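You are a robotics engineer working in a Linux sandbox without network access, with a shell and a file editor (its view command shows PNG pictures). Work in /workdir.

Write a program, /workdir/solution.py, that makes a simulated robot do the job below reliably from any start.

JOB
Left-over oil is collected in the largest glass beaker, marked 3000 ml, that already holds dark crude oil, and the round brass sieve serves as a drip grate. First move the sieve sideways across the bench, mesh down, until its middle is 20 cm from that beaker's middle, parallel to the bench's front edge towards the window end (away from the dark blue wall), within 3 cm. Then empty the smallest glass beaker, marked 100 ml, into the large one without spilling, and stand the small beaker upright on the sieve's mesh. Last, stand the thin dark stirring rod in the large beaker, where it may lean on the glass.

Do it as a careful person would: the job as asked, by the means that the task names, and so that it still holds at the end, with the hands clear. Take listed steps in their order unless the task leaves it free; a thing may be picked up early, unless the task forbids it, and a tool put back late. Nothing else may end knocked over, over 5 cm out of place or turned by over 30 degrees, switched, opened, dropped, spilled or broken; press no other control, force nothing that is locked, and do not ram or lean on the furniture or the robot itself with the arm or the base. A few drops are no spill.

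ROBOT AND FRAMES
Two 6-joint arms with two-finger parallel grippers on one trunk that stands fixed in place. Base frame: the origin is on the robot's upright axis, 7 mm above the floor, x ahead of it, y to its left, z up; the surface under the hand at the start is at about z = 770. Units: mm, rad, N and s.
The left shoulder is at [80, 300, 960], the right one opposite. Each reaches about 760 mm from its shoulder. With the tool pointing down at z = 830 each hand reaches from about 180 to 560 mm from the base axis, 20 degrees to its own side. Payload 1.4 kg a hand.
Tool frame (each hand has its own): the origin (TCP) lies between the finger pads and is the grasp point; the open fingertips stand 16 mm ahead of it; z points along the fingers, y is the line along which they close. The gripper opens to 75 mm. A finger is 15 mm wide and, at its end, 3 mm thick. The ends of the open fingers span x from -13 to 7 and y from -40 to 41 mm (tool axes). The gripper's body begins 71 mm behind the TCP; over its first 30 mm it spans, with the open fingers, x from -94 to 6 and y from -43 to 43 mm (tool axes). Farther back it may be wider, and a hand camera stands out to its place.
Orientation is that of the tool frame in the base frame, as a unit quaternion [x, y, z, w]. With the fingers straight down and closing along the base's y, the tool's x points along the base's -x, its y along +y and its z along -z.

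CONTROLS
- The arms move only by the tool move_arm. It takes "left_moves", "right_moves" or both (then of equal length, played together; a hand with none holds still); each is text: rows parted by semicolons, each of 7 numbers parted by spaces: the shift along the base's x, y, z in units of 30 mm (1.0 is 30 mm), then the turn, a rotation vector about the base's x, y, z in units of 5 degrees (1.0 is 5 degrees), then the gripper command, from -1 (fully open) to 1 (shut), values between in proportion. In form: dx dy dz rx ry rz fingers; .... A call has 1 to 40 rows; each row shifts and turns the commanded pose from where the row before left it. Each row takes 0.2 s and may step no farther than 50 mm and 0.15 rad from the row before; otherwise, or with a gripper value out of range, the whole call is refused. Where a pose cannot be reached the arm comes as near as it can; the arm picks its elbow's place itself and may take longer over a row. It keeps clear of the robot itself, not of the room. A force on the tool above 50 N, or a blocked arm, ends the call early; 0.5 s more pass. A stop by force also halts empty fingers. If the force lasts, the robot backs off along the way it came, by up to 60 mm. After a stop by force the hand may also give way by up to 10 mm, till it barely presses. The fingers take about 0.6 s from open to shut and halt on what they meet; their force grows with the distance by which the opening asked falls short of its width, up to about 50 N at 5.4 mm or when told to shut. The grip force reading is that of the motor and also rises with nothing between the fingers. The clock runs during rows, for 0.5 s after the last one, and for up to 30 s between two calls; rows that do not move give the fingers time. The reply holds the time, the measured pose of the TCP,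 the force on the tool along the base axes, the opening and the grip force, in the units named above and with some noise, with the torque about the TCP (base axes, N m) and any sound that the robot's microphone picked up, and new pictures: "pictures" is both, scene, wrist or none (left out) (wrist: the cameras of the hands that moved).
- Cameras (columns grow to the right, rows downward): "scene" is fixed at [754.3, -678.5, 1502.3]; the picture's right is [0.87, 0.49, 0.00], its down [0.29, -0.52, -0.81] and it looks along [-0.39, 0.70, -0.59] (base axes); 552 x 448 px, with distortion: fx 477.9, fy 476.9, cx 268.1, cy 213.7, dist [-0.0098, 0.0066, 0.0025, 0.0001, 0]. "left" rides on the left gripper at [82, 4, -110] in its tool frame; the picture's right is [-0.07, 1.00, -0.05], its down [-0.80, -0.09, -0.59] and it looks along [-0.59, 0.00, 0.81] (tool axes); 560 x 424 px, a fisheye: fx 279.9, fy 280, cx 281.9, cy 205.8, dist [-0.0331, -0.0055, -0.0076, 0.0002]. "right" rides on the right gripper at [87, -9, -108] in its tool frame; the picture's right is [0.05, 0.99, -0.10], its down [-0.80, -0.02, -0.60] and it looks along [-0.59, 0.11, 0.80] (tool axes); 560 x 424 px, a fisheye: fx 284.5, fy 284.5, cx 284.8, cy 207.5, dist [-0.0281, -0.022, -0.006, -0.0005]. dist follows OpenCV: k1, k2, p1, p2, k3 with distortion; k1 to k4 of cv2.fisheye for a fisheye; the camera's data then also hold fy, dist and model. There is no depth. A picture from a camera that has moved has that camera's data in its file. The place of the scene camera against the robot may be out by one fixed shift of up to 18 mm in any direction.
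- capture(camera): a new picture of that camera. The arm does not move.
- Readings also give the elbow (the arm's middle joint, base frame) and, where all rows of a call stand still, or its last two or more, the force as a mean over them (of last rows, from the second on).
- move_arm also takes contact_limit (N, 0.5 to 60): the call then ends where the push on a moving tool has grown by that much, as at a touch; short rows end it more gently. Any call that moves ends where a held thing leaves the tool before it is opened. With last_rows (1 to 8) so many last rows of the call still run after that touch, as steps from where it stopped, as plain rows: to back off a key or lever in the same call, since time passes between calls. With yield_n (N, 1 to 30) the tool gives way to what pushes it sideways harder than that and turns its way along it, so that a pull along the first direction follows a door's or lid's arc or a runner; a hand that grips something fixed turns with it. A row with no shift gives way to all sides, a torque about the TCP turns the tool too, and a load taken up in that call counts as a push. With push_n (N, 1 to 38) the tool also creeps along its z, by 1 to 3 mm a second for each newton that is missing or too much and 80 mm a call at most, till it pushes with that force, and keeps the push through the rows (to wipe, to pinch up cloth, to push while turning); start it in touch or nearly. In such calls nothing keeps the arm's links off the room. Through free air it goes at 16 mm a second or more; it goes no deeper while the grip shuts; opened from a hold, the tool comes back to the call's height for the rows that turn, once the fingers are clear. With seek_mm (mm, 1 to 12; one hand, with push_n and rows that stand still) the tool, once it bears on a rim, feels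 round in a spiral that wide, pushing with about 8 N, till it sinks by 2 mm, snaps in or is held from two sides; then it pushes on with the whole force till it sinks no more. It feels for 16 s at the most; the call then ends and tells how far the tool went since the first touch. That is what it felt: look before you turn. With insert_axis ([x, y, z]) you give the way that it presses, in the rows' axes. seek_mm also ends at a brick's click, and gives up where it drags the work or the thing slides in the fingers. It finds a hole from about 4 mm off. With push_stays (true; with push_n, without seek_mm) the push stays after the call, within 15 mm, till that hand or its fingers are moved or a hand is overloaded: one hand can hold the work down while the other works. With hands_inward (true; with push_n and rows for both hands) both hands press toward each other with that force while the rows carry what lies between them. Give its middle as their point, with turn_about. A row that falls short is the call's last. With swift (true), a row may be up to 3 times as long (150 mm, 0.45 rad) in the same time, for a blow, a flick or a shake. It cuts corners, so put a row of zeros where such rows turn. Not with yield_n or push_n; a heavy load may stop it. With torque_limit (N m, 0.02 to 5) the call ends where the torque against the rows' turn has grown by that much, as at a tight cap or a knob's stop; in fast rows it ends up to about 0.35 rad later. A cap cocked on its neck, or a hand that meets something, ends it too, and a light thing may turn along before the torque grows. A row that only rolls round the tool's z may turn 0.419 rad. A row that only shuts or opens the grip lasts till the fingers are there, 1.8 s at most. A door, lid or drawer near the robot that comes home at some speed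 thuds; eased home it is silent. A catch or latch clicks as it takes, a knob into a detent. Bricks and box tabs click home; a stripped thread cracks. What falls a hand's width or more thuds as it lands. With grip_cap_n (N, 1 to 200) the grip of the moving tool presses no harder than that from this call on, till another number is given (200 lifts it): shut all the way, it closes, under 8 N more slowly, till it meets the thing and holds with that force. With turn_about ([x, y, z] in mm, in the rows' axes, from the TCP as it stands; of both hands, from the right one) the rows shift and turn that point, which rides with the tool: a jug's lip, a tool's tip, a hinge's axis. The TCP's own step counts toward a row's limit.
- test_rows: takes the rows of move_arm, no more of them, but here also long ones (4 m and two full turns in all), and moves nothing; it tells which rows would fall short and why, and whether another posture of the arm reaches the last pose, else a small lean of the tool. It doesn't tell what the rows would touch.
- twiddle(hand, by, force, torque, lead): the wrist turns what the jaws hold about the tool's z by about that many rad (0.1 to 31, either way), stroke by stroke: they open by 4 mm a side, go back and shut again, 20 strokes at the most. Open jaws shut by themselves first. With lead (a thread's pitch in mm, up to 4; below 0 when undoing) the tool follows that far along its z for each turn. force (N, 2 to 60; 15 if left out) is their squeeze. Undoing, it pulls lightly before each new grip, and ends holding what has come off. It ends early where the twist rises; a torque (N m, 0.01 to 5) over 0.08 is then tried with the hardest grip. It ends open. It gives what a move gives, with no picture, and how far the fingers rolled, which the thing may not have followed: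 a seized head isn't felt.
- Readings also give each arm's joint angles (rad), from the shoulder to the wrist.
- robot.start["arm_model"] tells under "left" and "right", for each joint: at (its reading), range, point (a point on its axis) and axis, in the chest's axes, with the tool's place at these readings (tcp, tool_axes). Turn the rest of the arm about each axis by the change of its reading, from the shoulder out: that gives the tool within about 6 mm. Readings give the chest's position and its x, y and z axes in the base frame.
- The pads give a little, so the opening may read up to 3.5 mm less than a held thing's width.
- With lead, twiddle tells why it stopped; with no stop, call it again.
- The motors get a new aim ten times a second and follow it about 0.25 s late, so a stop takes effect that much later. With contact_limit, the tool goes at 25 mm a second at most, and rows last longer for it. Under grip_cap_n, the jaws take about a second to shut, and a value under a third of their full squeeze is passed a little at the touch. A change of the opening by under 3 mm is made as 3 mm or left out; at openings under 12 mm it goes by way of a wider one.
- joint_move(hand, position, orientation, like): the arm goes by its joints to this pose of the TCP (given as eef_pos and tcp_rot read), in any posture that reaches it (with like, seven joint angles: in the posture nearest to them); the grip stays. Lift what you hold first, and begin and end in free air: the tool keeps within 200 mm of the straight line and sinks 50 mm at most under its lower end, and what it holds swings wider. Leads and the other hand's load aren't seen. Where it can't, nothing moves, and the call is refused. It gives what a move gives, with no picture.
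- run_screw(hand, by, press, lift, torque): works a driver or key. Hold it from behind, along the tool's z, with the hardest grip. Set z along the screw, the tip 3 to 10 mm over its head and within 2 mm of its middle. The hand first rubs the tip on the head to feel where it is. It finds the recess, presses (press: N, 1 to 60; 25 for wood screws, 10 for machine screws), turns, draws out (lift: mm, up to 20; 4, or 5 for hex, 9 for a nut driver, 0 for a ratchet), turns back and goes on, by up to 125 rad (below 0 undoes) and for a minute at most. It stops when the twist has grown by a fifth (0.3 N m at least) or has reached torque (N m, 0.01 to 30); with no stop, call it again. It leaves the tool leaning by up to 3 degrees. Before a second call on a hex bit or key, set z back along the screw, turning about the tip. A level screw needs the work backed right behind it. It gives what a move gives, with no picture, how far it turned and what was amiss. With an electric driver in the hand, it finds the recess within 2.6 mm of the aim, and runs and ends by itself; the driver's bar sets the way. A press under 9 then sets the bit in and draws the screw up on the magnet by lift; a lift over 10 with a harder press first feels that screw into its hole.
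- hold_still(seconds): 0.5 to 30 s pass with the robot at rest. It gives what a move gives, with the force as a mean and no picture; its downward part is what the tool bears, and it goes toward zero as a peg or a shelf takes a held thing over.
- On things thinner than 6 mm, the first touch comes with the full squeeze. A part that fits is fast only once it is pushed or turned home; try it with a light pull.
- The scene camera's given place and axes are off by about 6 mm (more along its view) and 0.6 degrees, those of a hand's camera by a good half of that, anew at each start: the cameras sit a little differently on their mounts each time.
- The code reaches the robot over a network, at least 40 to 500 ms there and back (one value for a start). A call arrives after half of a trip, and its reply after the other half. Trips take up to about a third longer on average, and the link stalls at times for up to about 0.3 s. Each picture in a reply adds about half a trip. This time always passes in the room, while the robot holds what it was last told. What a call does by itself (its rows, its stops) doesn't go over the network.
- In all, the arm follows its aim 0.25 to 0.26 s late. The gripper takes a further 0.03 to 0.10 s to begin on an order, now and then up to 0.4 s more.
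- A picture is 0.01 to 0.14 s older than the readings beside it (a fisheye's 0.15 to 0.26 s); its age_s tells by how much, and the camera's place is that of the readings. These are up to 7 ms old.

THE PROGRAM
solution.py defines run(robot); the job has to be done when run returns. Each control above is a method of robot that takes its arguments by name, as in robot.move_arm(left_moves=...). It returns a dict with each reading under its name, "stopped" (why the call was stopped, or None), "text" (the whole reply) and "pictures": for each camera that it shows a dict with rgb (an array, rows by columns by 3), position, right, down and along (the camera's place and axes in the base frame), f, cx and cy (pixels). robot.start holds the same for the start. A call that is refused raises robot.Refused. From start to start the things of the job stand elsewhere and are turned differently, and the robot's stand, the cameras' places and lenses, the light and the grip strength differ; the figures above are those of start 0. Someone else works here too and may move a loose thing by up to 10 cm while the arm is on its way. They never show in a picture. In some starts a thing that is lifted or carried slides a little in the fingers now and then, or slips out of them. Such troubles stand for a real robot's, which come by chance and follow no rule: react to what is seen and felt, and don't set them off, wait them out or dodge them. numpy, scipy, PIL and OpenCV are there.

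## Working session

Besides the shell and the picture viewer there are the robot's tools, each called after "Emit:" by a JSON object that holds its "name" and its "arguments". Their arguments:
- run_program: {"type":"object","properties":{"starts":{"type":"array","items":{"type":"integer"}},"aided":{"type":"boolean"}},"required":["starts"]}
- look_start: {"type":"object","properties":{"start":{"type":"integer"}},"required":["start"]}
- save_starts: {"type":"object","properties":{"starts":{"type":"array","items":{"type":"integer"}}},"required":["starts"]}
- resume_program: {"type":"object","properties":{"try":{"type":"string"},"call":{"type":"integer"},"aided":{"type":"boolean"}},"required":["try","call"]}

Start 0 reads:
time_s: 0.0
left_eef_pos: [396.6, 299.8, 885.1]
left_tcp_rot: [0.004, 1.0, 0.003, 0.0]
left_contact_force: [0.0, 0.0, 0.0]
left_torque: [0.02, -0.05, 0.01]
left_grip_width: 75.0
left_finger_force: 0.1
left_joint angles: [0.005, 0.466, 0.0, 1.628, 1.049, 1.578, -0.003]
left_elbow: [199.2, 298.7, 1195.9]
right_eef_pos: [306.2, -300.8, 884.4]
right_tcp_rot: [-0.003, 1.0, -0.004, 0.003]
right_contact_force: [-0.8, -0.2, -1.0]
right_torque: [0.0, 0.0, 0.03]
right_grip_width: 75.0
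right_finger_force: 0.0
right_joint angles: [0.002, 0.138, 0.0, 2.066, 0.934, 1.578, -0.003]
right_elbow: [116.1, -300.0, 1222.1]
chest position: [-0.2, -0.1, 960.1]
chest axes: [[1.0, 0.0, 0.0], [0.0, 1.0, 0.0], [0.0, 0.0, 1.0]]
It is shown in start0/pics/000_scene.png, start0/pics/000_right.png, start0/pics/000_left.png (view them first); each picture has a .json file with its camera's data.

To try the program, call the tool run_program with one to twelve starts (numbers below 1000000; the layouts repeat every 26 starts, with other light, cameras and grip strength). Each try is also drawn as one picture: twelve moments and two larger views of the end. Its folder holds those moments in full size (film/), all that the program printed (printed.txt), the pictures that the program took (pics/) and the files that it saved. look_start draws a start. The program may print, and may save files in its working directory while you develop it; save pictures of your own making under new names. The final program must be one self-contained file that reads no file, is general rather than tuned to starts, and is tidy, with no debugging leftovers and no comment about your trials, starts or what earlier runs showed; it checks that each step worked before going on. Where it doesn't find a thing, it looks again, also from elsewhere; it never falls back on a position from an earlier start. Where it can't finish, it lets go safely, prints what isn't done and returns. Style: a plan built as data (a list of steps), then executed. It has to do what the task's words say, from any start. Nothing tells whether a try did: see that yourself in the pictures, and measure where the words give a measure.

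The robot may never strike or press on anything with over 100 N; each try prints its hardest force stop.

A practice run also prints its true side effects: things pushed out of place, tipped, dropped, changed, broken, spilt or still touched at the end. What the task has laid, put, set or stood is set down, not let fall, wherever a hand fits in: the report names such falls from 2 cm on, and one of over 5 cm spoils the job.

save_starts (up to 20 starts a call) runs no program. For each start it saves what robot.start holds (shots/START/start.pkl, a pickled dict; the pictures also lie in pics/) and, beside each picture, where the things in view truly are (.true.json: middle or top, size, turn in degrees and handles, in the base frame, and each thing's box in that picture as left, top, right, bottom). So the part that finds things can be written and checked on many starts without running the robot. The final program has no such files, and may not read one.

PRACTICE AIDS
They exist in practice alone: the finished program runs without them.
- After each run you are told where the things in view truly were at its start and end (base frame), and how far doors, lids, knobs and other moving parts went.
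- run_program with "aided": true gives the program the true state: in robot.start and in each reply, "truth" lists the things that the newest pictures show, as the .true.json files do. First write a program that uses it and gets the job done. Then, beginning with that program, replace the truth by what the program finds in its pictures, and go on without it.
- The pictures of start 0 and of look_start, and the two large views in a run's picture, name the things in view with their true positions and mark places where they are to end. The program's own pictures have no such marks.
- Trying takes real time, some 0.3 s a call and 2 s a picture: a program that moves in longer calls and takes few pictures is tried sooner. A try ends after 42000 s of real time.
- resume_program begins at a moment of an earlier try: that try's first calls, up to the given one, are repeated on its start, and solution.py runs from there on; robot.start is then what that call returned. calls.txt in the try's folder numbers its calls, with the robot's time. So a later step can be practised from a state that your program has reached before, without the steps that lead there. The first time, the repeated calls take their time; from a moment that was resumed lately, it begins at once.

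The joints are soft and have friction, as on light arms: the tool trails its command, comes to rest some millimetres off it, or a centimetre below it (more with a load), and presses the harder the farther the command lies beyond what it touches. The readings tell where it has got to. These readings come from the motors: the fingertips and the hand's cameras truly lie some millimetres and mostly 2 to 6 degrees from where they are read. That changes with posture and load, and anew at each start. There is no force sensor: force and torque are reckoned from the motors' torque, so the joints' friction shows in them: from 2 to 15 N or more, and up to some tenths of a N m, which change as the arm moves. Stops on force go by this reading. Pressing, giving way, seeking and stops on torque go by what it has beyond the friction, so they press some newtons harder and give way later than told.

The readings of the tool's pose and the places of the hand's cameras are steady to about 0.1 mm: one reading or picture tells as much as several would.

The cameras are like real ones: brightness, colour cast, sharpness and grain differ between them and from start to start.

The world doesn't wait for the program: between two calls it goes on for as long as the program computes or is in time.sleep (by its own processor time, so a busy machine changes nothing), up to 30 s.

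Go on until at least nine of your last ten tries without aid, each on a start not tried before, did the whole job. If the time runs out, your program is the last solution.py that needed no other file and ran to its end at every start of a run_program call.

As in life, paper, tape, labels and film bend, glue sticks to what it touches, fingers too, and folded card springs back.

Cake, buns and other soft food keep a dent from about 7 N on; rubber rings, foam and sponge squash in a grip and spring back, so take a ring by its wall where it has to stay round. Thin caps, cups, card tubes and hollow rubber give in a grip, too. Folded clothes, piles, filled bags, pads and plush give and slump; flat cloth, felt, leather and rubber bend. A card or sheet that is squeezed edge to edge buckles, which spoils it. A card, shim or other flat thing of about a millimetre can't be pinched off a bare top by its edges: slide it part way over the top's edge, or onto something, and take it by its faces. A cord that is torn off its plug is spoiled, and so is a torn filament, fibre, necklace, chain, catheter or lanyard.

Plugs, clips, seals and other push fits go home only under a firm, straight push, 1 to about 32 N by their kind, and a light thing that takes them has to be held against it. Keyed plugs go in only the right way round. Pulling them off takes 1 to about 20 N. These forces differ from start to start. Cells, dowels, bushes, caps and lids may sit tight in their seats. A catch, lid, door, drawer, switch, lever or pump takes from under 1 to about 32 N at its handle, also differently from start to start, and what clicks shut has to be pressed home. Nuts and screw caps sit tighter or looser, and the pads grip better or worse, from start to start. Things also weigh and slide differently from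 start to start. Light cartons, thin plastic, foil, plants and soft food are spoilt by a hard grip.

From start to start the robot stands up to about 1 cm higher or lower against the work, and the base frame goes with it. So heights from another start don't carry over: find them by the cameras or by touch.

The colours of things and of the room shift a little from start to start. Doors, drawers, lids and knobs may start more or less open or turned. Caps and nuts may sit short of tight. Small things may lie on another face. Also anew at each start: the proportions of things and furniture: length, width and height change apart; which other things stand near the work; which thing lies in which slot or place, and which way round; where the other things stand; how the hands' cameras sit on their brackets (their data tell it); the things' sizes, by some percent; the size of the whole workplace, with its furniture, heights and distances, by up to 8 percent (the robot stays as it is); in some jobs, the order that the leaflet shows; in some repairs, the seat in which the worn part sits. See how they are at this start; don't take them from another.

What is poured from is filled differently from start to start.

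```bash
cd /workdir && ls -laR . | head -50 && cat start0/pics/*.json; nproc; free -g; python3 -c "import cv2, scipy, numpy, sys; print(cv2.__version__, scipy.__version__, numpy.__version__, sys.version)"; pip list 2>/dev/null
```

```text
.:
total 16
drwxr-xr-x  4 agent agent 4096 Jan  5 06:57 .
drwxr-xr-x 22 root  root  4096 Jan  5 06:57 ..
drwxr-xr-x  2 agent agent 4096 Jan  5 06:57 pics
drwxr-xr-x  3 agent agent 4096 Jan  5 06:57 start0

./pics:
total 8
drwxr-xr-x 2 agent agent 4096 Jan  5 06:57 .
drwxr-xr-x 4 agent agent 4096 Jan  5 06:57 ..

./start0:
total 12
drwxr-xr-x 3 agent agent 4096 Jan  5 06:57 .
drwxr-xr-x 4 agent agent 4096 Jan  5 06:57 ..
drwxr-xr-x 2 agent agent 4096 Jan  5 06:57 pics

./start0/pics:
total 1104
drwxr-xr-x 2 agent agent   4096 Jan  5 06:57 .
drwxr-xr-x 3 agent agent   4096 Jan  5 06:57 ..
-rw-r--r-- 1 agent agent    274 Jan  1  1970 000_left.json
-rw-r--r-- 1 agent agent 330072 Jan  1  1970 000_left.png
-rw-r--r-- 1 agent agent    274 Jan  1  1970 000_right.json
-rw-r--r-- 1 agent agent 355086 Jan  1  1970 000_right.png
-rw-r--r-- 1 agent agent    274 Jan  1  1970 000_scene.json
-rw-r--r-- 1 agent agent 421438 Jan  1  1970 000_scene.png
{"position": [314.8, 303.1, 994.5], "right": [0.0838, 0.9948, 0.0585], "down": [0.8029, -0.1022, 0.5873], "along": [0.5902, -0.0023, -0.8073], "f": 279.9, "cx": 281.9, "cy": 205.8, "fy": 280.0, "dist": [-0.0331, -0.0055, -0.0076, 0.0002], "model": "fisheye", "age_s": 0.198}{"position": [217.6, -311.7, 991.4], "right": [-0.0571, 0.9943, 0.0898], "down": [0.7996, -0.0083, 0.6005], "along": [0.5978, 0.1061, -0.7946], "f": 284.5, "cx": 284.8, "cy": 207.5, "fy": 284.5, "dist": [-0.0281, -0.022, -0.006, -0.0005], "model": "fisheye", "age_s": 0.237}{"position": [754.3, -678.5, 1502.3], "right": [0.8734, 0.4869,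 0.0], "down": [0.2884, -0.5173, -0.8058], "along": [-0.3924, 0.7038, -0.5922], "f": 477.9, "cx": 268.1, "cy": 213.7, "fy": 476.9, "dist": [-0.0098, 0.0066, 0.0025, 0.0001, 0], "model": "radial", "age_s": 0.131}2
               total        used        free      shared  buff/cache   available
Mem:               3           0           3           0           0           3
Swap:              0           0           0
4.12.0 1.16.1 2.3.5 3.13.15 (main, Aug  5 2026, 12:25:43) [GCC 15.3.0]
```

View /workdir/start0/pics/000_scene.png

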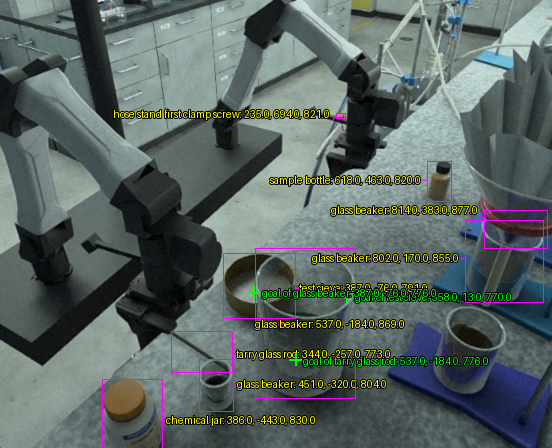

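View /workdir/start0/pics/000_right.png

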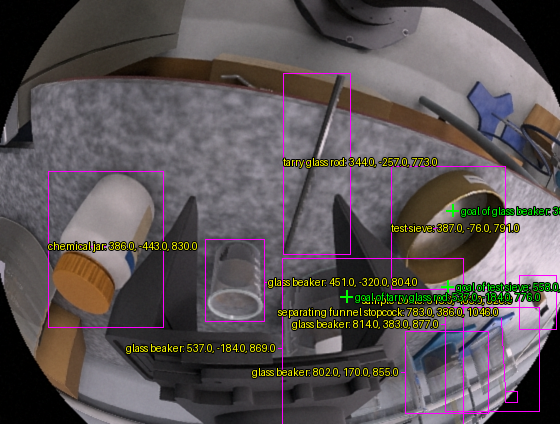

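View /workdir/start0/pics/000_left.png

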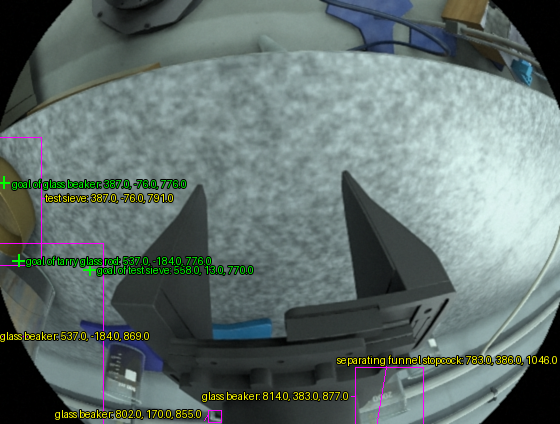

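Emit:
{"name": "save_starts", "arguments": {"starts": [0,1,2,3,4,5,6,7,8,9,10,11,12,13,14,15,16,17,18,19]}}

```text
shots/0: start.pkl, pics/000_scene.true.json, pics/000_right.true.json, pics/000_left.true.json
shots/1: start.pkl, pics/000_scene.true.json, pics/000_right.true.json, pics/000_left.true.json
shots/2: start.pkl, pics/000_scene.true.json, pics/000_right.true.json, pics/000_left.true.json
shots/3: start.pkl, pics/000_scene.true.json, pics/000_right.true.json, pics/000_left.true.json
shots/4: start.pkl, pics/000_scene.true.json, pics/000_right.true.json, pics/000_left.true.json
shots/5: start.pkl, pics/000_scene.true.json, pics/000_right.true.json, pics/000_left.true.json
shots/6: start.pkl, pics/000_scene.true.json, pics/000_right.true.json, pics/000_left.true.json
shots/7: start.pkl, pics/000_scene.true.json, pics/000_right.true.json, pics/000_left.true.json
shots/8: start.pkl, pics/000_scene.true.json, pics/000_right.true.json, pics/000_left.true.json
shots/9: start.pkl, pics/000_scene.true.json, pics/000_right.true.json, pics/000_left.true.json
shots/10: start.pkl, pics/000_scene.true.json, pics/000_right.true.json, pics/000_left.true.json
shots/11: start.pkl, pics/000_scene.true.json, pics/000_right.true.json, pics/000_left.true.json
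shots/12: start.pkl, pics/000_scene.true.json, pics/000_right.true.json, pics/000_left.true.json
shots/13: start.pkl, pics/000_scene.true.json, pics/000_right.true.json, pics/000_left.true.json
shots/14: start.pkl, pics/000_scene.true.json, pics/000_right.true.json, pics/000_left.true.json
shots/15: start.pkl, pics/000_scene.true.json, pics/000_right.true.json, pics/000_left.true.json
shots/16: start.pkl, pics/000_scene.true.json, pics/000_right.true.json, pics/000_left.true.json
shots/17: start.pkl, pics/000_scene.true.json, pics/000_right.true.json, pics/000_left.true.json
shots/18: start.pkl, pics/000_scene.true.json, pics/000_right.true.json, pics/000_left.true.json
shots/19: start.pkl, pics/000_scene.true.json, pics/000_right.true.json, pics/000_left.true.json
```

```bash
cd /workdir && ls shots shots/0 shots/0/pics && cat shots/0/pics/000_scene.true.json && echo && cat shots/0/pics/000_right.true.json && python3 -c "
import pickle
d=pickle.load(open('shots/0/start.pkl','rb'))
for k,v in d.items():
    if k=='pictures':
        for c,p in v.items():
            print(c,{a:(b if a!='rgb' else b.shape) for a,b in p.items()})
    else: print(repr(k),repr(v))
"
```

```text
shots:
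0
1
10
11
12
13
14
15
16
17
18
19
2
3
4
5
6
7
8
9

shots/0:
pics
start.pkl

shots/0/pics:
000_left.json
000_left.png
000_left.true.json
000_right.json
000_right.png
000_right.true.json
000_scene.json
000_scene.png
000_scene.true.json
{"time_s": 0.0, "things": [{"name": "test sieve", "centre": [387.0, -76.0, 791.0], "size": [146.0, 142.0, 44.0], "yaw": -96.0, "tilt": 0, "foot_top_z": [770.0, 813.0], "box": [223, 253, 295, 318]}, {"name": "long bench filter stretch", "top": [481.0, 119.0, 770.0], "size": [388.0, 233.0], "yaw": -96.0}, {"name": "glass beaker", "centre": [451.0, -320.0, 804.0], "size": [50.0, 50.0, 70.0], "yaw": -180.0, "tilt": 0, "foot_top_z": [770.0, 839.0], "box": [199, 359, 233, 411]}, {"name": "glass beaker", "centre": [537.0, -184.0, 869.0], "size": [151.0, 151.0, 199.0], "yaw": -36.0, "tilt": 0, "foot_top_z": [770.0, 969.0], "box": [255, 248, 355, 398]}, {"name": "tarry glass rod", "centre": [344.0, -257.0, 773.0], "size": [7.0, 6.0, 194.0], "yaw": -96.0, "tilt": 90, "foot_top_z": [770.0, 776.0], "box": [171, 331, 232, 372]}, {"name": "chemical jar", "centre": [386.0, -443.0, 830.0], "size": [74.0, 74.0, 121.0], "yaw": 113.0, "tilt": 0, "foot_top_z": [770.0, 891.0], "box": [102, 379, 162, 450]}, {"name": "sample bottle", "centre": [618.0, 463.0, 820.0], "size": [50.0, 50.0, 102.0], "yaw": -167.0, "tilt": 0, "foot_top_z": [770.0, 871.0], "box": [427, 161, 451, 201]}, {"name": "glass beaker", "centre": [814.0, 383.0, 877.0], "size": [128.0, 128.0, 184.0], "yaw": -76.0, "tilt": 0, "foot_top_z": [785.0, 970.0], "box": [484, 210, 547, 248]}, {"name": "separating funnel stopcock", "centre": [783.0, 386.0, 1046.0], "handles": [[779.0, 386.0, 1046.0]], "moves": "turns", "axis": [-0.99, 0.11, 0.0], "pivot": [801.0, 384.0, 1046.0], "now": 0.0, "shut_open": [0.0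, 90.0]}, {"name": "glass beaker", "centre": [802.0, 170.0, 855.0], "size": [105.0, 105.0, 141.0], "yaw": -126.0, "tilt": 0, "foot_top_z": [785.0, 926.0], "box": [465, 220, 543, 302]}, {"name": "hose stand first clamp screw", "centre": [235.0, 694.0, 821.0], "handles": [[235.0, 694.0, 821.0]], "moves": "turns", "axis": [-0.3, -0.16, 0.94], "pivot": [239.0, 696.0, 808.0], "now": 0.0, "shut_open": [0.0, 360.0], "box": [336, 113, 345, 118]}]}
{"time_s": 0.0, "things": [{"name": "test sieve", "centre": [387.0, -76.0, 791.0], "size": [146.0, 142.0, 44.0], "yaw": -96.0, "tilt": 0, "foot_top_z": [770.0, 813.0], "box": [391, 166, 505, 289]}, {"name": "long bench filter stretch", "top": [481.0, 119.0, 770.0], "size": [388.0, 233.0], "yaw": -96.0}, {"name": "glass beaker", "centre": [451.0, -320.0, 804.0], "size": [50.0, 50.0, 70.0], "yaw": -180.0, "tilt": 0, "foot_top_z": [770.0, 839.0], "box": [205, 239, 264, 321]}, {"name": "glass beaker", "centre": [537.0, -184.0, 869.0], "size": [151.0, 151.0, 199.0], "yaw": -36.0, "tilt": 0, "foot_top_z": [770.0, 969.0], "box": [282, 258, 463, 442]}, {"name": "tarry glass rod", "centre": [344.0, -257.0, 773.0], "size": [7.0, 6.0, 194.0], "yaw": -96.0, "tilt": 90, "foot_top_z": [770.0, 776.0], "box": [283, 73, 350, 254]}, {"name": "chemical jar", "centre": [386.0, -443.0, 830.0], "size": [74.0, 74.0, 121.0], "yaw": 113.0, "tilt": 0, "foot_top_z": [770.0, 891.0], "box": [48, 171, 163, 327]}, {"name": "sample bottle", "centre": [618.0, 463.0, 820.0], "size": [50.0, 50.0, 102.0], "yaw": -167.0, "tilt": 0, "foot_top_z": [770.0, 871.0], "box": [519, 275, 556, 329]}, {"name": "glass beaker", "centre": [814.0, 383.0, 877.0], "size": [128.0, 128.0, 184.0], "yaw": -76.0, "tilt": 0, "foot_top_z": [785.0, 970.0], "box": [445, 307, 539, 411]}, {"name": "separating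 funnel stopcock", "centre": [783.0, 386.0, 1046.0], "handles": [[779.0, 386.0, 1046.0]], "moves": "turns", "axis": [-0.99, 0.11, 0.0], "pivot": [801.0, 384.0, 1046.0], "now": 0.0, "shut_open": [0.0, 90.0], "box": [505, 391, 517, 402]}, {"name": "glass beaker", "centre": [802.0, 170.0, 855.0], "size": [105.0, 105.0, 141.0], "yaw": -126.0, "tilt": 0, "foot_top_z": [785.0, 926.0], "box": [405, 331, 488, 413]}, {"name": "hose stand first clamp screw", "centre": [235.0, 694.0, 821.0], "handles": [[235.0, 694.0, 821.0]], "moves": "turns", "axis": [-0.3, -0.16, 0.94], "pivot": [239.0, 696.0, 808.0], "now": 0.0, "shut_open": [0.0, 360.0]}]}'stopped' None
'text' 'time_s: 0.0\nleft_eef_pos: [396.6, 299.8, 885.1]\nleft_tcp_rot: [0.004, 1.0, 0.003, 0.0]\nleft_contact_force: [0.0, 0.0, 0.0]\nleft_torque: [0.02, -0.05, 0.01]\nleft_grip_width: 75.0\nleft_finger_force: 0.1\nleft_joint angles: [0.005, 0.466, 0.0, 1.628, 1.049, 1.578, -0.003]\nleft_elbow: [199.2, 298.7, 1195.9]\nright_eef_pos: [306.2, -300.8, 884.4]\nright_tcp_rot: [-0.003, 1.0, -0.004, 0.003]\nright_contact_force: [-0.8, -0.2, -1.0]\nright_torque: [0.0, 0.0, 0.03]\nright_grip_width: 75.0\nright_finger_force: 0.0\nright_joint angles: [0.002, 0.138, 0.0, 2.066, 0.934, 1.578, -0.003]\nright_elbow: [116.1, -300.0, 1222.1]\nchest position: [-0.2, -0.1, 960.1]\nchest axes: [[1.0, 0.0, 0.0], [0.0, 1.0, 0.0], [0.0, 0.0, 1.0]]'
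'time_s' 0.0
'left_eef_pos' [396.6, 299.8, 885.1]
'left_tcp_rot' [0.004, 1.0, 0.003, 0.0]
'left_contact_force' [0.0, 0.0, 0.0]
'left_torque' [0.02, -0.05, 0.01]
'left_grip_width' 75.0
'left_finger_force' 0.1
'left_joint angles' [0.005, 0.466, 0.0, 1.628, 1.049, 1.578, -0.003]
'left_elbow' [199.2, 298.7, 1195.9]
'right_eef_pos' [306.2, -300.8, 884.4]
'right_tcp_rot' [-0.003, 1.0, -0.004, 0.003]
'right_contact_force' [-0.8, -0.2, -1.0]
'right_torque' [0.0, 0.0, 0.03]
'right_grip_width' 75.0
'right_finger_force' 0.0
'right_joint angles' [0.002, 0.138, 0.0, 2.066, 0.934, 1.578, -0.003]
'right_elbow' [116.1, -300.0, 1222.1]
'chest position' [-0.2, -0.1, 960.1]
'chest axes' [[1.0, 0.0, 0.0], [0.0, 1.0, 0.0], [0.0, 0.0, 1.0]]
scene {'position': array([ 754.3, -678.5, 1502.3]), 'right': array([0.8734, 0.4869, 0.    ]), 'down': array([ 0.2884, -0.5173, -0.8058]), 'along': array([-0.3924,  0.7038, -0.5922]), 'f': 477.9, 'cx': 268.1, 'cy': 213.7, 'fy': 476.9, 'dist': array([-0.0098,  0.0066,  0.0025,  0.0001,  0.    ]), 'model': 'radial', 'age_s': 0.131, 'rgb': (448, 552, 3)}
right {'position': array([ 217.6, -311.7,  991.4]), 'right': array([-0.0571,  0.9943,  0.0898]), 'down': array([ 0.7996, -0.0083,  0.6005]), 'along': array([ 0.5978,  0.1061, -0.7946]), 'f': 284.5, 'cx': 284.8, 'cy': 207.5, 'fy': 284.5, 'dist': array([-0.0281, -0.022 , -0.006 , -0.0005]), 'model': 'fisheye', 'age_s': 0.237, 'rgb': (424, 560, 3)}
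left {'position': array([314.8, 303.1, 994.5]), 'right': array([0.0838, 0.9948, 0.0585]), 'down': array([ 0.8029, -0.1022,  0.5873]), 'along': array([ 0.5902, -0.0023, -0.8073]), 'f': 279.9, 'cx': 281.9, 'cy': 205.8, 'fy': 280.0, 'dist': array([-0.0331, -0.0055, -0.0076,  0.0002]), 'model': 'fisheye', 'age_s': 0.198, 'rgb': (424, 560, 3)}
'arm_model' {'left': {'at': [0.00524, 0.46583, 0.0, 1.62822, 1.04842, 1.57848, -0.00419], 'range': [[-2.58309, 3.01942], [-1.53589, 2.05949], [0.0, 0.0], [0.03491, 3.05433], [-1.53589, 1.53589], [0.03491, 3.10669], [-2.05949, 2.05949]], 'point': [[60.0, 300.0, -40.9], [80.0, 299.9, 0.0], [80.0, 299.9, 0.0], [198.6, 299.2, 235.9], [440.8, 298.0, 165.4], [480.2, 297.8, 91.4], [440.7, 298.3, 56.1]], 'axis': [[0.0, 0.0, -1.0], [0.0053, 1.0, 0.0], [0.0, 0.0, 0.0], [0.0053, 1.0, 0.0], [0.0053, 1.0, 0.0], [1.0, -0.0053, -0.0007], [0.0007, -0.0076, 1.0]], 'slides': [False, False, False, False, False, False, False], 'tcp': [396.6, 299.7, -74.8], 'tool_axes': [[-1.0, 0.0095, 0.0008], [0.0095, 0.9999, 0.0076], [-0.0007, 0.0076, -1.0]]}, 'right': {'at': [0.00244, 0.13753, 0.0, 2.06612, 0.9334, 1.57725, -0.00349], 'range': [[-2.58309, 3.01942], [-1.53589, 2.05949], [0.0, 0.0], [0.03491, 3.05433], [-1.53589, 1.53589], [0.03491, 3.10669], [-2.05949, 2.05949]], 'point': [[60.0, -300.0, -40.9], [80.0, -299.9, 0.0], [80.0, -299.9, 0.0], [116.2, -299.8, 261.5], [349.2, -299.3, 165.0], [389.1, -299.2, 91.2], [349.7, -299.5, 55.7]], 'axis': [[0.0, 0.0, 1.0], [-0.0024, 1.0, 0.0], [0.0, 0.0, 0.0], [-0.0024, 1.0, 0.0], [-0.0024, 1.0, 0.0], [-1.0, -0.0024, -0.0046], [0.0047, -0.0065, -1.0]], 'slides': [False, False, False, False, False, False, False], 'tcp': [306.3, -300.7, -75.5], 'tool_axes': [[-1.0, -0.0058, -0.0046], [-0.0058, 1.0, -0.0065], [0.0047, -0.0065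, -1.0]]}}
```

Emit:
{"name": "save_starts", "arguments": {"starts": [20,21,22,23,24,25]}}

```text
shots/20: start.pkl, pics/000_scene.true.json, pics/000_right.true.json, pics/000_left.true.json
shots/21: start.pkl, pics/000_scene.true.json, pics/000_right.true.json, pics/000_left.true.json
shots/22: start.pkl, pics/000_scene.true.json, pics/000_right.true.json, pics/000_left.true.json
shots/23: start.pkl, pics/000_scene.true.json, pics/000_right.true.json, pics/000_left.true.json
shots/24: start.pkl, pics/000_scene.true.json, pics/000_right.true.json, pics/000_left.true.json
shots/25: start.pkl, pics/000_scene.true.json, pics/000_right.true.json, pics/000_left.true.json
```

```bash
cd /workdir && mkdir -p dev view && cat > dev/summ.py <<'E'
import json,pickle,sys,numpy as np
for s in range(26):
    th={}
    for c in ['scene','right','left']:
        for t in json.load(open(f'shots/{s}/pics/000_{c}.true.json'))['things']:
            th[(t['name'],tuple(t.get('centre',t.get('top'))))]=t
    d=pickle.load(open(f'shots/{s}/start.pkl','rb'))
    print('---',s,'L',d['left_eef_pos'],'R',d['right_eef_pos'],'cam',d['pictures']['scene']['position'],d['pictures']['scene']['along'],d['pictures']['scene']['f'],d['pictures']['scene']['rgb'].shape)
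    for k,t in th.items():
        if 'moves' in t: continue
        if k[1][0]>720 or k[1][1]>550: continue
        print('   ',t['name'],[int(x) for x in k[1]],[int(x) for x in t.get('size')],t.get('yaw'))
E
python3 dev/summ.py
```

```text
--- 0 L [396.6, 299.8, 885.1] R [306.2, -300.8, 884.4] cam [ 754.3 -678.5 1502.3] [-0.3924  0.7038 -0.5922] 477.9 (448, 552, 3)
    test sieve [387, -76, 791] [146, 142, 44] -96.0
    long bench filter stretch [481, 119, 770] [388, 233] -96.0
    glass beaker [451, -320, 804] [50, 50, 70] -180.0
    glass beaker [537, -184, 869] [151, 151, 199] -36.0
    tarry glass rod [344, -257, 773] [7, 6, 194] -96.0
    chemical jar [386, -443, 830] [74, 74, 121] 113.0
    sample bottle [618, 463, 820] [50, 50, 102] -167.0
--- 1 L [395.8, 300.5, 887.3] R [398.0, -297.9, 884.2] cam [  79.9  534.5 1807.7] [ 0.3426 -0.5276 -0.7773] 396.2 (448, 552, 3)
    test sieve [435, -6, 851] [154, 150, 46] -78.0
    glass beaker [555, -244, 865] [53, 53, 74] -119.0
    glass beaker [606, -72, 933] [160, 160, 210] -24.0
    tarry glass rod [422, -191, 832] [7, 7, 205] -84.0
    sample bottle [575, -418, 882] [53, 53, 108] -75.0
--- 2 L [397.3, 299.8, 886.8] R [398.0, -302.8, 885.9] cam [ 762.1 -900.3 1913.6] [-0.2815  0.6462 -0.7093] 600.6 (448, 552, 3)
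    test sieve [393, -71, 847] [153, 149, 46] -95.0
    long bench filter stretch [490, 142, 824] [408, 245] -97.0
    glass beaker [464, -330, 861] [53, 53, 73] 112.0
    glass beaker [544, -177, 929] [159, 159, 209] -37.0
    tarry glass rod [339, -250, 827] [7, 7, 204] -97.0
    wash bottle [374, -504, 930] [73, 84, 211] 124.0
    sample bottle [667, -321, 878] [53, 53, 107] 154.0
    big oil bottle [482, -688, 1020] [190, 256, 392] -93.0
--- 3 L [396.8, 299.0, 885.6] R [397.3, -303.5, 884.2] cam [ 925.8 -260.2 1761.9] [-0.5117  0.2574 -0.8197] 510.6 (448, 552, 3)
    test sieve [433, -21, 812] [147, 144, 44] -85.0
    long bench filter stretch [489, 190, 790] [392, 235] -85.0
    glass beaker [565, -262, 825] [51, 51, 71] 47.0
    glass beaker [603, -100, 891] [153, 153, 201] -25.0
    tarry glass rod [426, -209, 793] [7, 7, 196] -85.0
    chemical jar [720, -357, 851] [75, 75, 123] 33.0
    big oil bottle [643, -615, 979] [183, 246, 378] -88.0
--- 4 L [399.4, 299.4, 897.9] R [397.7, -301.2, 884.2] cam [ 487.   596.9 1791.2] [-0.0602 -0.6286 -0.7754] 409.0 (448, 552, 3)
    test sieve [426, -79, 848] [154, 150, 46] -91.0
    long bench filter stretch [509, 147, 825] [411, 246] -92.0
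    glass beaker [513, -326, 862] [53, 53, 74] -71.0
    glass beaker [593, -168, 930] [160, 160, 210] -32.0
    tarry glass rod [394, -260, 828] [7, 7, 205] -92.0
    reagent bottle [483, 529, 920] [78, 78, 190] -99.0
--- 5 L [396.9, 300.9, 884.6] R [396.2, -303.1, 884.2] cam [ 919.7 -499.  1587.2] [-0.5468  0.556  -0.6259] 465.2 (448, 552, 3)
    test sieve [388, -19, 829] [152, 149, 46] -80.0
    long bench filter stretch [438, 204, 806] [406, 244] -85.0
    glass beaker [507, -267, 843] [53, 53, 73] 26.0
    glass beaker [558, -95, 910] [159, 159, 208] -25.0
    tarry glass rod [374, -210, 810] [7, 7, 203] -85.0
    reagent bottle [595, -431, 899] [77, 77, 186] 162.0
    wash bottle [369, 544, 912] [73, 83, 211] 78.0
    reagent bottle cap [595, -431, 986] [40, 40, 20] 162.0
    big oil bottle [593, -629, 1002] [189, 255, 391] -79.0
--- 6 L [398.6, 300.6, 884.5] R [397.4, -301.9, 884.2] cam [ 313.1  730.6 2067.6] [ 0.0776 -0.552  -0.8302] 552.6 (448, 552, 3)
    test sieve [446, -32, 796] [147, 143, 44] -92.0
    long bench filter stretch [526, 170, 774] [391, 235] -92.0
    glass beaker [524, -284, 809] [51, 51, 70] -1.0
    glass beaker [605, -130, 874] [153, 153, 201] -32.0
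    tarry glass rod [416, -217, 777] [7, 7, 196] -92.0
    big oil bottle [582, -630, 962] [182, 246, 377] -90.0
--- 7 L [400.0, 303.0, 885.2] R [397.8, -298.5, 884.2] cam [ 617.3 -496.4 1764.9] [-0.0673  0.5767 -0.8142] 600.6 (448, 552, 3)
    test sieve [533, 88, 808] [147, 143, 44] -83.0
    long bench filter stretch [581, 301, 786] [392, 235] -83.0
    glass beaker [677, -141, 822] [51, 51, 71] 112.0
    glass beaker [705, 15, 887] [153, 153, 201] -23.0
    tarry glass rod [531, -100, 790] [7, 7, 196] -83.0
    foam tray [711, -356, 613] [255, 235, 69] -77.0
--- 8 L [398.9, 298.6, 885.5] R [395.7, -301.1, 884.0] cam [ 300.3  593.4 1727.9] [ 0.1259 -0.6228 -0.7721] 379.1 (448, 552, 3)
    test sieve [456, -31, 802] [146, 142, 44] -87.0
    long bench filter stretch [517, 177, 780] [389, 233] -87.0
    glass beaker [588, -263, 815] [51, 51, 70] 106.0
    glass beaker [622, -114, 880] [152, 152, 199] -27.0
    tarry glass rod [443, -217, 784] [7, 6, 194] -87.0
    big oil bottle [642, -623, 967] [181, 244, 374] -83.0
--- 9 L [397.3, 299.5, 884.9] R [397.9, -299.9, 884.2] cam [ 821.6 -415.4 1766.6] [-0.3721  0.4301 -0.8225] 535.2 (448, 552, 3)
    test sieve [444, 19, 824] [150, 146, 45] -92.0
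    long bench filter stretch [524, 213, 801] [400, 240] -93.0
    glass beaker [544, -253, 837] [52, 52, 72] 35.0
    glass beaker [601, -95, 904] [156, 156, 205] -33.0
    tarry glass rod [407, -182, 805] [7, 7, 200] -93.0
    specimen jar [688, -285, 866] [80, 80, 130] -149.0
    big oil bottle [580, -625, 994] [186, 251, 385] -94.0
--- 10 L [398.2, 299.3, 885.8] R [397.0, -299.7, 884.2] cam [ 133.8 -440.7 1708.7] [ 0.3698  0.5703 -0.7335] 384.1 (448, 552, 3)
    test sieve [539, 130, 810] [147, 144, 44] -52.0
    long bench filter stretch [468, 337, 787] [393, 236] -52.0
    tarry glass rod [636, -31, 791] [7, 7, 196] -52.0
--- 11 L [397.7, 299.9, 885.1] R [396.4, -297.0, 884.0] cam [ 392.7  624.2 1833.5] [ 0.0021 -0.5801 -0.8146] 395.5 (448, 552, 3)
    test sieve [415, 9, 849] [153, 149, 46] -92.0
    glass beaker [518, -252, 863] [53, 53, 73] -78.0
    glass beaker [570, -88, 931] [159, 159, 209] -31.0
    tarry glass rod [372, -182, 829] [7, 7, 204] -91.0
    sample bottle [702, -269, 880] [53, 53, 107] -58.0
    big oil bottle [543, -613, 1022] [190, 256, 393] -87.0
--- 12 L [397.2, 299.4, 884.0] R [397.9, -302.2, 876.0] cam [ 487.6 -811.9 1996.1] [-0.0714  0.556  -0.8281] 594.7 (448, 552, 3)
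    test sieve [385, -73, 795] [146, 142, 44] -95.0
    long bench filter stretch [476, 124, 773] [389, 234] -95.0
    glass beaker [452, -324, 808] [51, 51, 70] 154.0
    glass beaker [538, -179, 873] [152, 152, 200] -35.0
    tarry glass rod [345, -255, 776] [7, 6, 195] -95.0
    sample bottle [568, 473, 824] [51, 51, 102] 116.0
    sample bottle [691, -362, 824] [51, 51, 102] -56.0
    big oil bottle [481, -690, 960] [181, 245, 375] -92.0
--- 13 L [397.6, 299.6, 884.7] R [392.7, -299.1, 883.9] cam [ 900.8 -449.7 1703.8] [-0.4557  0.4923 -0.7416] 505.8 (448, 552, 3)
    test sieve [462, 25, 829] [150, 146, 45] -96.0
    long bench filter stretch [525, 234, 806] [400, 240] -90.0
    glass beaker [572, -226, 842] [52, 52, 72] 102.0
    glass beaker [614, -71, 909] [156, 156, 205] -30.0
    tarry glass rod [423, -166, 810] [7, 7, 200] -90.0
    reagent bottle [566, -397, 899] [76, 76, 185] 168.0
    big oil bottle [603, -600, 999] [186, 251, 385] -85.0
--- 14 L [396.1, 299.4, 887.1] R [397.5, -297.4, 884.3] cam [ 910.  -367.2 1773.9] [-0.4431  0.3965 -0.804 ] 533.2 (448, 552, 3)
    test sieve [461, 33, 836] [153, 149, 46] -95.0
    long bench filter stretch [542, 232, 813] [407, 244] -91.0
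    glass beaker [586, -244, 849] [53, 53, 73] 80.0
    glass beaker [630, -79, 917] [159, 159, 209] -31.0
    tarry glass rod [434, -174, 816] [7, 7, 204] -91.0
    big oil bottle [631, -608, 1009] [190, 256, 392] -93.0
--- 15 L [397.6, 299.4, 885.8] R [397.4, -299.3, 884.3] cam [ 996.7 -441.7 1682.3] [-0.4652  0.4712 -0.7494] 529.1 (448, 552, 3)
    test sieve [552, -5, 804] [147, 143, 44] -94.0
    long bench filter stretch [639, 195, 782] [391, 235] -94.0
    glass beaker [624, -255, 817] [51, 51, 70] -40.0
    glass beaker [708, -108, 882] [153, 153, 200] -34.0
    tarry glass rod [517, -189, 785] [7, 7, 196] -94.0
    foam tray [648, -474, 586] [254, 235, 68] -88.0
    big oil bottle [656, -607, 970] [182, 246, 376] -99.0
--- 16 L [396.7, 302.6, 885.4] R [397.4, -300.4, 884.0] cam [ 479.5  709.6 1647.1] [-0.006  -0.7251 -0.6886] 394.8 (448, 552, 3)
    test sieve [503, -22, 809] [146, 143, 44] -95.0
    long bench filter stretch [595, 175, 787] [390, 234] -95.0
    glass beaker [596, -283, 822] [51, 51, 70] 93.0
    glass beaker [655, -129, 887] [152, 152, 200] -35.0
    tarry glass rod [462, -204, 790] [7, 7, 195] -95.0
    big oil bottle [592, -624, 974] [182, 245, 376] -93.0
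--- 17 L [397.4, 299.4, 885.0] R [396.1, -300.4, 884.0] cam [ 369.1  301.6 1947.1] [-0.0081 -0.2719 -0.9623] 482.1 (448, 552, 3)
    test sieve [379, 1, 818] [150, 146, 45] -89.0
    long bench filter stretch [462, 199, 796] [400, 240] -93.0
    glass beaker [454, -263, 832] [52, 52, 72] -65.0
    glass beaker [536, -110, 898] [156, 156, 205] -33.0
    tarry glass rod [340, -195, 799] [7, 7, 200] -93.0
    reagent bottle [475, -430, 888] [76, 76, 185] 6.0
    big oil bottle [495, -636, 988] [186, 251, 385] -99.0
--- 18 L [397.4, 301.3, 885.5] R [398.5, -303.6, 884.4] cam [ 807.  -361.5 1790.1] [-0.3945  0.4081 -0.8233] 547.5 (448, 552, 3)
    test sieve [392, 57, 827] [150, 146, 45] -90.0
    long bench filter stretch [442, 270, 804] [400, 240] -84.0
    glass beaker [534, -186, 840] [52, 52, 72] -130.0
    glass beaker [562, -25, 906] [156, 156, 205] -24.0
    tarry glass rod [381, -138, 807] [7, 7, 200] -84.0
    sample bottle [709, -288, 856] [52, 52, 105] 90.0
    big oil bottle [606, -550, 996] [186, 251, 385] -90.0
--- 19 L [399.0, 302.6, 885.6] R [393.6, -299.7, 884.2] cam [ 328.   665.8 1773.8] [ 0.0567 -0.6188 -0.7835] 396.0 (448, 552, 3)
    test sieve [413, 14, 827] [150, 146, 45] -95.0
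    long bench filter stretch [484, 238, 805] [400, 240] -90.0
    glass beaker [502, -232, 841] [52, 52, 72] 174.0
    glass beaker [575, -67, 907] [156, 156, 205] -30.0
    tarry glass rod [385, -163, 808] [7, 7, 200] -90.0
    big oil bottle [566, -587, 997] [186, 251, 385] -88.0
--- 20 L [396.8, 299.8, 884.9] R [396.4, -302.9, 884.1] cam [ 405.   697.1 1690.5] [ 0.0339 -0.6933 -0.7199] 396.5 (448, 552, 3)
    test sieve [459, -23, 814] [150, 146, 45] -84.0
    long bench filter stretch [535, 197, 791] [400, 240] -90.0
    glass beaker [554, -260, 827] [52, 52, 72] 89.0
    glass beaker [627, -107, 893] [156, 156, 205] -30.0
    tarry glass rod [437, -204, 794] [7, 7, 200] -90.0
    specimen jar [528, 540, 856] [80, 80, 130] -149.0
    sample bottle cap [691, -367, 888] [36, 36, 18] 54.0
    sample bottle [691, -367, 842] [52, 52, 103] 54.0
    big oil bottle [615, -627, 983] [186, 251, 385] -87.0
--- 21 L [395.2, 301.4, 886.6] R [394.0, -301.3, 884.2] cam [ 652.2  809.7 1559.2] [-0.2247 -0.8057 -0.5481] 402.0 (448, 552, 3)
    test sieve [406, -4, 847] [153, 149, 46] -92.0
    long bench filter stretch [465, 217, 824] [408, 245] -88.0
    glass beaker [501, -255, 861] [53, 53, 73] 57.0
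    glass beaker [568, -90, 929] [159, 159, 209] -28.0
    tarry glass rod [376, -194, 827] [7, 7, 204] -88.0
    sample bottle [599, -400, 878] [53, 53, 107] -135.0
    big oil bottle [573, -618, 1021] [190, 256, 393] -89.0
--- 22 L [395.6, 299.4, 885.8] R [396.9, -302.6, 884.0] cam [ 345.5  632.  1719.5] [ 0.0633 -0.6289 -0.7749] 392.4 (448, 552, 3)
    test sieve [441, -3, 790] [146, 142, 44] -91.0
    long bench filter stretch [518, 200, 768] [389, 233] -91.0
    glass beaker [540, -250, 803] [51, 51, 70] -71.0
    glass beaker [600, -98, 868] [152, 152, 199] -31.0
    tarry glass rod [414, -187, 771] [7, 6, 195] -91.0
    specimen jar [505, -478, 831] [78, 78, 126] 159.0
    specimen jar [480, 539, 831] [78, 78, 126] -54.0
    big oil bottle [592, -598, 955] [181, 244, 375] -96.0
--- 23 L [395.6, 297.0, 888.0] R [397.0, -299.9, 885.2] cam [ 742.7 -635.3 1546.5] [-0.3845  0.6616 -0.6437] 455.7 (448, 552, 3)
    test sieve [388, -44, 797] [146, 143, 44] -89.0
    long bench filter stretch [459, 161, 775] [390, 234] -89.0
    glass beaker [507, -289, 810] [51, 51, 70] -165.0
    glass beaker [550, -134, 875] [152, 152, 200] -29.0
    tarry glass rod [366, -229, 778] [7, 6, 195] -89.0
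    sample bottle [389, 512, 826] [51, 51, 102] 180.0
    big oil bottle [558, -643, 962] [181, 245, 375] -95.0
--- 24 L [399.7, 301.9, 886.7] R [398.3, -300.0, 885.6] cam [ 430.9  572.4 1753. ] [ 0.1133 -0.6065 -0.787 ] 386.7 (448, 552, 3)
    test sieve [571, -31, 808] [146, 142, 44] -95.0
    long bench filter stretch [660, 166, 786] [389, 233] -95.0
    glass beaker [667, -289, 821] [51, 51, 70] -174.0
    tarry glass rod [532, -213, 789] [7, 6, 195] -95.0
    specimen jar [583, 512, 849] [78, 78, 126] -136.0
    foam tray [650, -492, 595] [253, 233, 68] -89.0
--- 25 L [397.1, 300.5, 885.4] R [396.6, -299.5, 883.9] cam [ 705.5  664.1 1693.2] [-0.1515 -0.6599 -0.7359] 396.7 (448, 552, 3)
    test sieve [551, -7, 806] [146, 143, 44] -94.0
    long bench filter stretch [639, 191, 784] [390, 234] -94.0
    glass beaker [615, -256, 819] [51, 51, 70] 108.0
    glass beaker [704, -111, 884] [152, 152, 200] -34.0
    tarry glass rod [514, -190, 787] [7, 6, 195] -94.0
    chemical jar [640, -461, 845] [74, 74, 122] 94.0
    foam tray [638, -474, 607] [253, 234, 68] -88.0
    big oil bottle [649, -621, 971] [181, 245, 375] -97.0
```

```bash
cd /workdir && cat > dev/mont.py <<'E'
import cv2,sys,numpy as np
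def mont(files,out,cols=3,scale=1.0,labels=None):
    ims=[cv2.imread(f) if isinstance(f,str) else f for f in files]
    h=max(i.shape[0] for i in ims);w=max(i.shape[1] for i in ims)
    rows=(len(ims)+cols-1)//cols
    M=np.zeros((rows*h,cols*w,3),np.uint8)
    for k,i in enumerate(ims):
        i=i.copy()
        if labels: cv2.putText(i,str(labels[k]),(5,20),0,0.7,(0,255,255),2)
        M[k//cols*h:k//cols*h+i.shape[0],k%cols*w:k%cols*w+i.shape[1]]=i
    if scale!=1: M=cv2.resize(M,None,fx=scale,fy=scale,interpolation=cv2.INTER_AREA if scale<1 else cv2.INTER_CUBIC)
    cv2.imwrite(out,M)
if __name__=='__main__':
    cam=sys.argv[1]; ss=sys.argv[2:]
    mont([f'shots/{s}/pics/000_{cam}.png' for s in ss],'view/m.png',labels=ss)
E
python3 dev/mont.py scene 0 1 2 3 4 5 6 7 8
```

```text
(no output)
```

View /workdir/view/m.png

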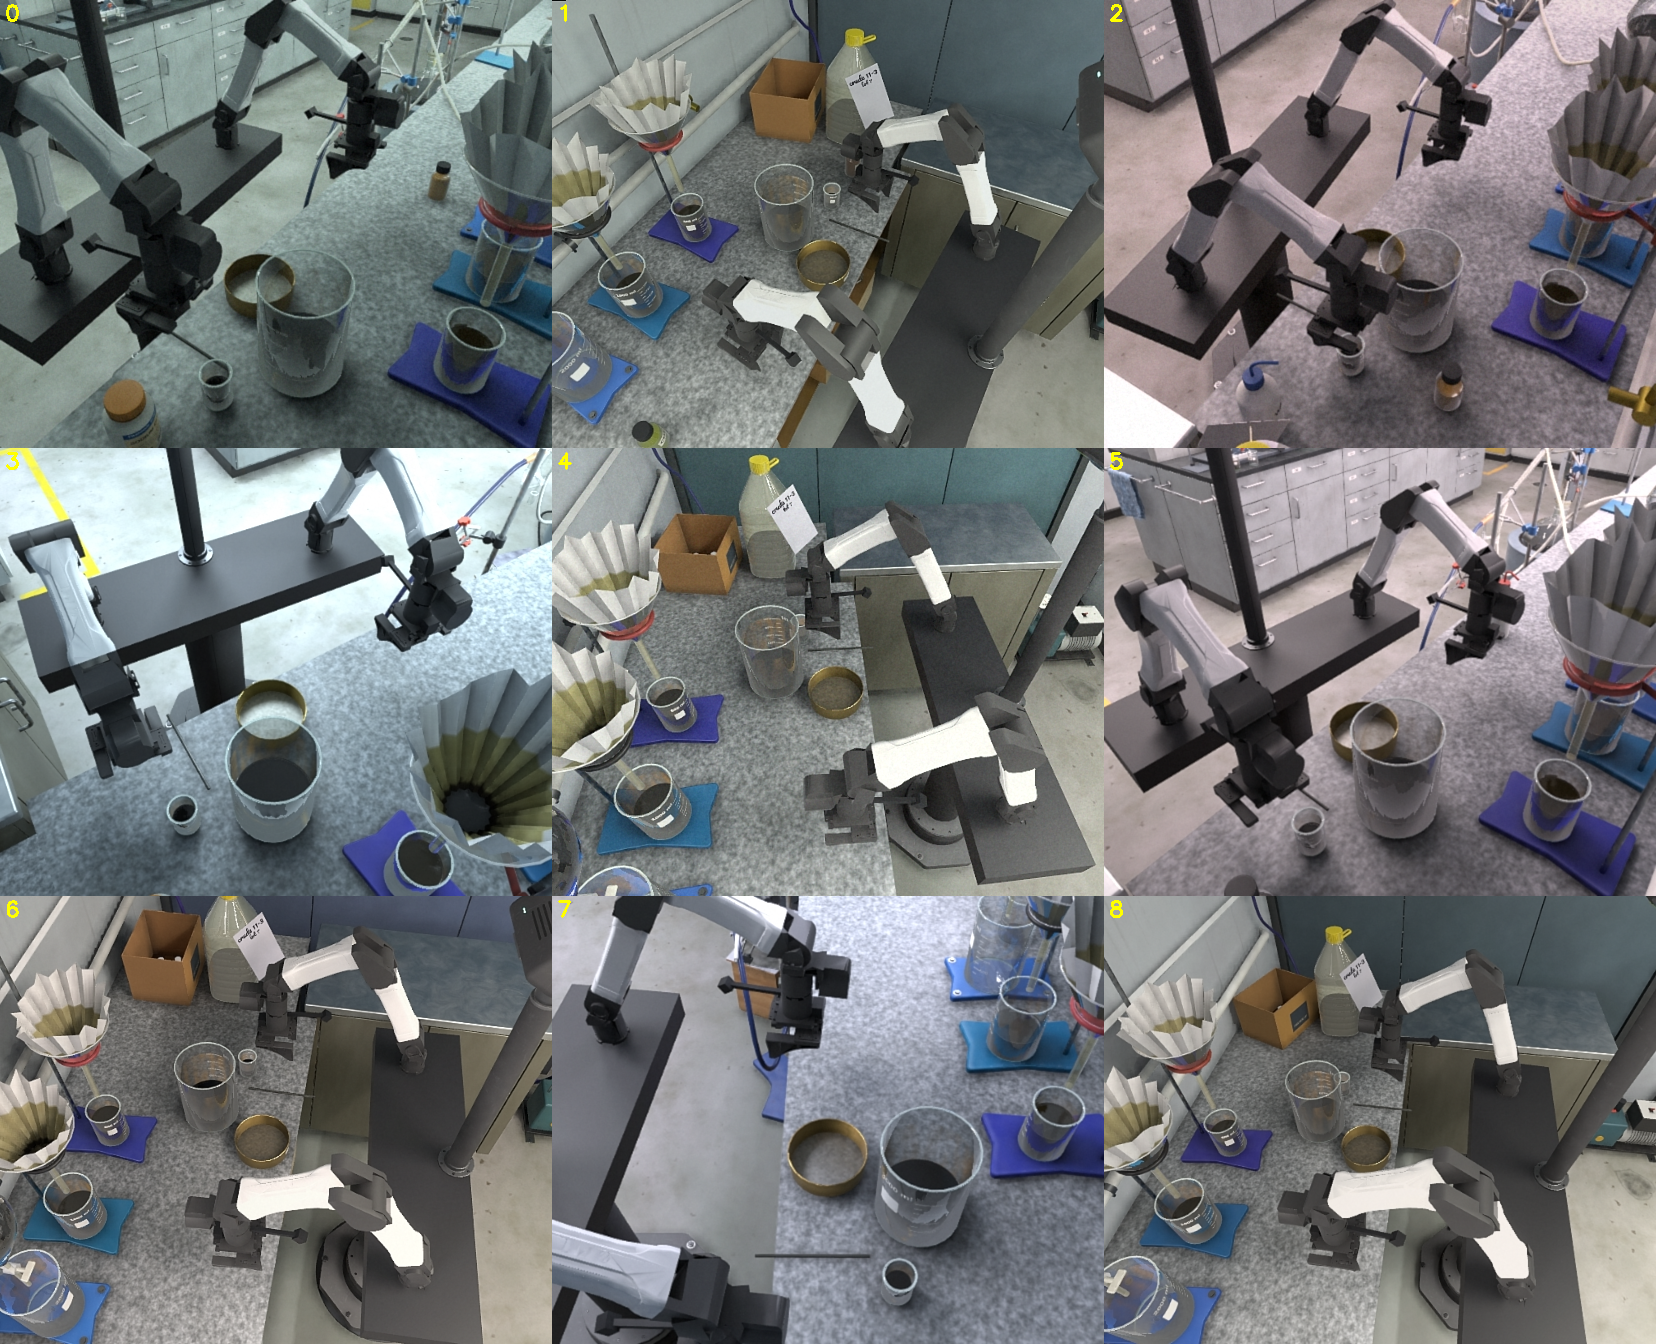

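```bash
cd /workdir && python3 dev/mont.py scene 9 10 11 12 13 14 15 16 17 && cp view/m.png view/m1.png && python3 dev/mont.py scene 18 19 20 21 22 23 24 25 && cp view/m.png view/m2.png; python3 -c "
import json
for s in (10,24,7):
  for t in json.load(open(f'shots/{s}/pics/000_scene.true.json'))['things']: print(s,t['name'],t.get('centre',t.get('top')),t.get('size'),t.get('yaw'))
"
```

```text
10 test sieve [539.0, 130.0, 810.0] [147.0, 144.0, 44.0] -52.0
10 long bench filter stretch [468.0, 337.0, 787.0] [393.0, 236.0] -52.0
10 glass beaker [775.0, -6.0, 823.0] [51.0, 51.0, 71.0] 116.0
10 glass beaker [724.0, 158.0, 888.0] [153.0, 153.0, 201.0] 8.0
10 tarry glass rod [636.0, -31.0, 791.0] [7.0, 7.0, 196.0] -52.0
10 reagent bottle [267.0, 582.0, 878.0] [75.0, 75.0, 182.0] -110.0
10 glass beaker [663.0, 602.0, 874.0] [106.0, 106.0, 142.0] -82.0
10 middle filter stand [677.0, 612.0, 1113.0] [145.0, 240.0, 651.0] -52.0
10 glass beaker [832.0, 411.0, 862.0] [86.0, 86.0, 118.0] -82.0
24 test sieve [571.0, -31.0, 808.0] [146.0, 142.0, 44.0] -95.0
24 long bench filter stretch [660.0, 166.0, 786.0] [389.0, 233.0] -95.0
24 glass beaker [667.0, -289.0, 821.0] [51.0, 51.0, 70.0] -174.0
24 glass beaker [724.0, -136.0, 886.0] [152.0, 152.0, 199.0] -35.0
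24 tarry glass rod [532.0, -213.0, 789.0] [7.0, 6.0, 195.0] -95.0
24 specimen jar [583.0, 512.0, 849.0] [78.0, 78.0, 126.0] -136.0
24 foam tray [650.0, -492.0, 595.0] [253.0, 233.0, 68.0] -89.0
7 test sieve [533.0, 88.0, 808.0] [147.0, 143.0, 44.0] -83.0
7 long bench filter stretch [581.0, 301.0, 786.0] [392.0, 235.0] -83.0
7 glass beaker [677.0, -141.0, 822.0] [51.0, 51.0, 71.0] 112.0
7 glass beaker [705.0, 15.0, 887.0] [153.0, 153.0, 201.0] -23.0
7 tarry glass rod [531.0, -100.0, 790.0] [7.0, 7.0, 196.0] -83.0
7 foam tray [711.0, -356.0, 613.0] [255.0, 235.0, 69.0] -77.0
7 big oil bottle [756.0, -481.0, 975.0] [183.0, 246.0, 377.0] -81.0
```

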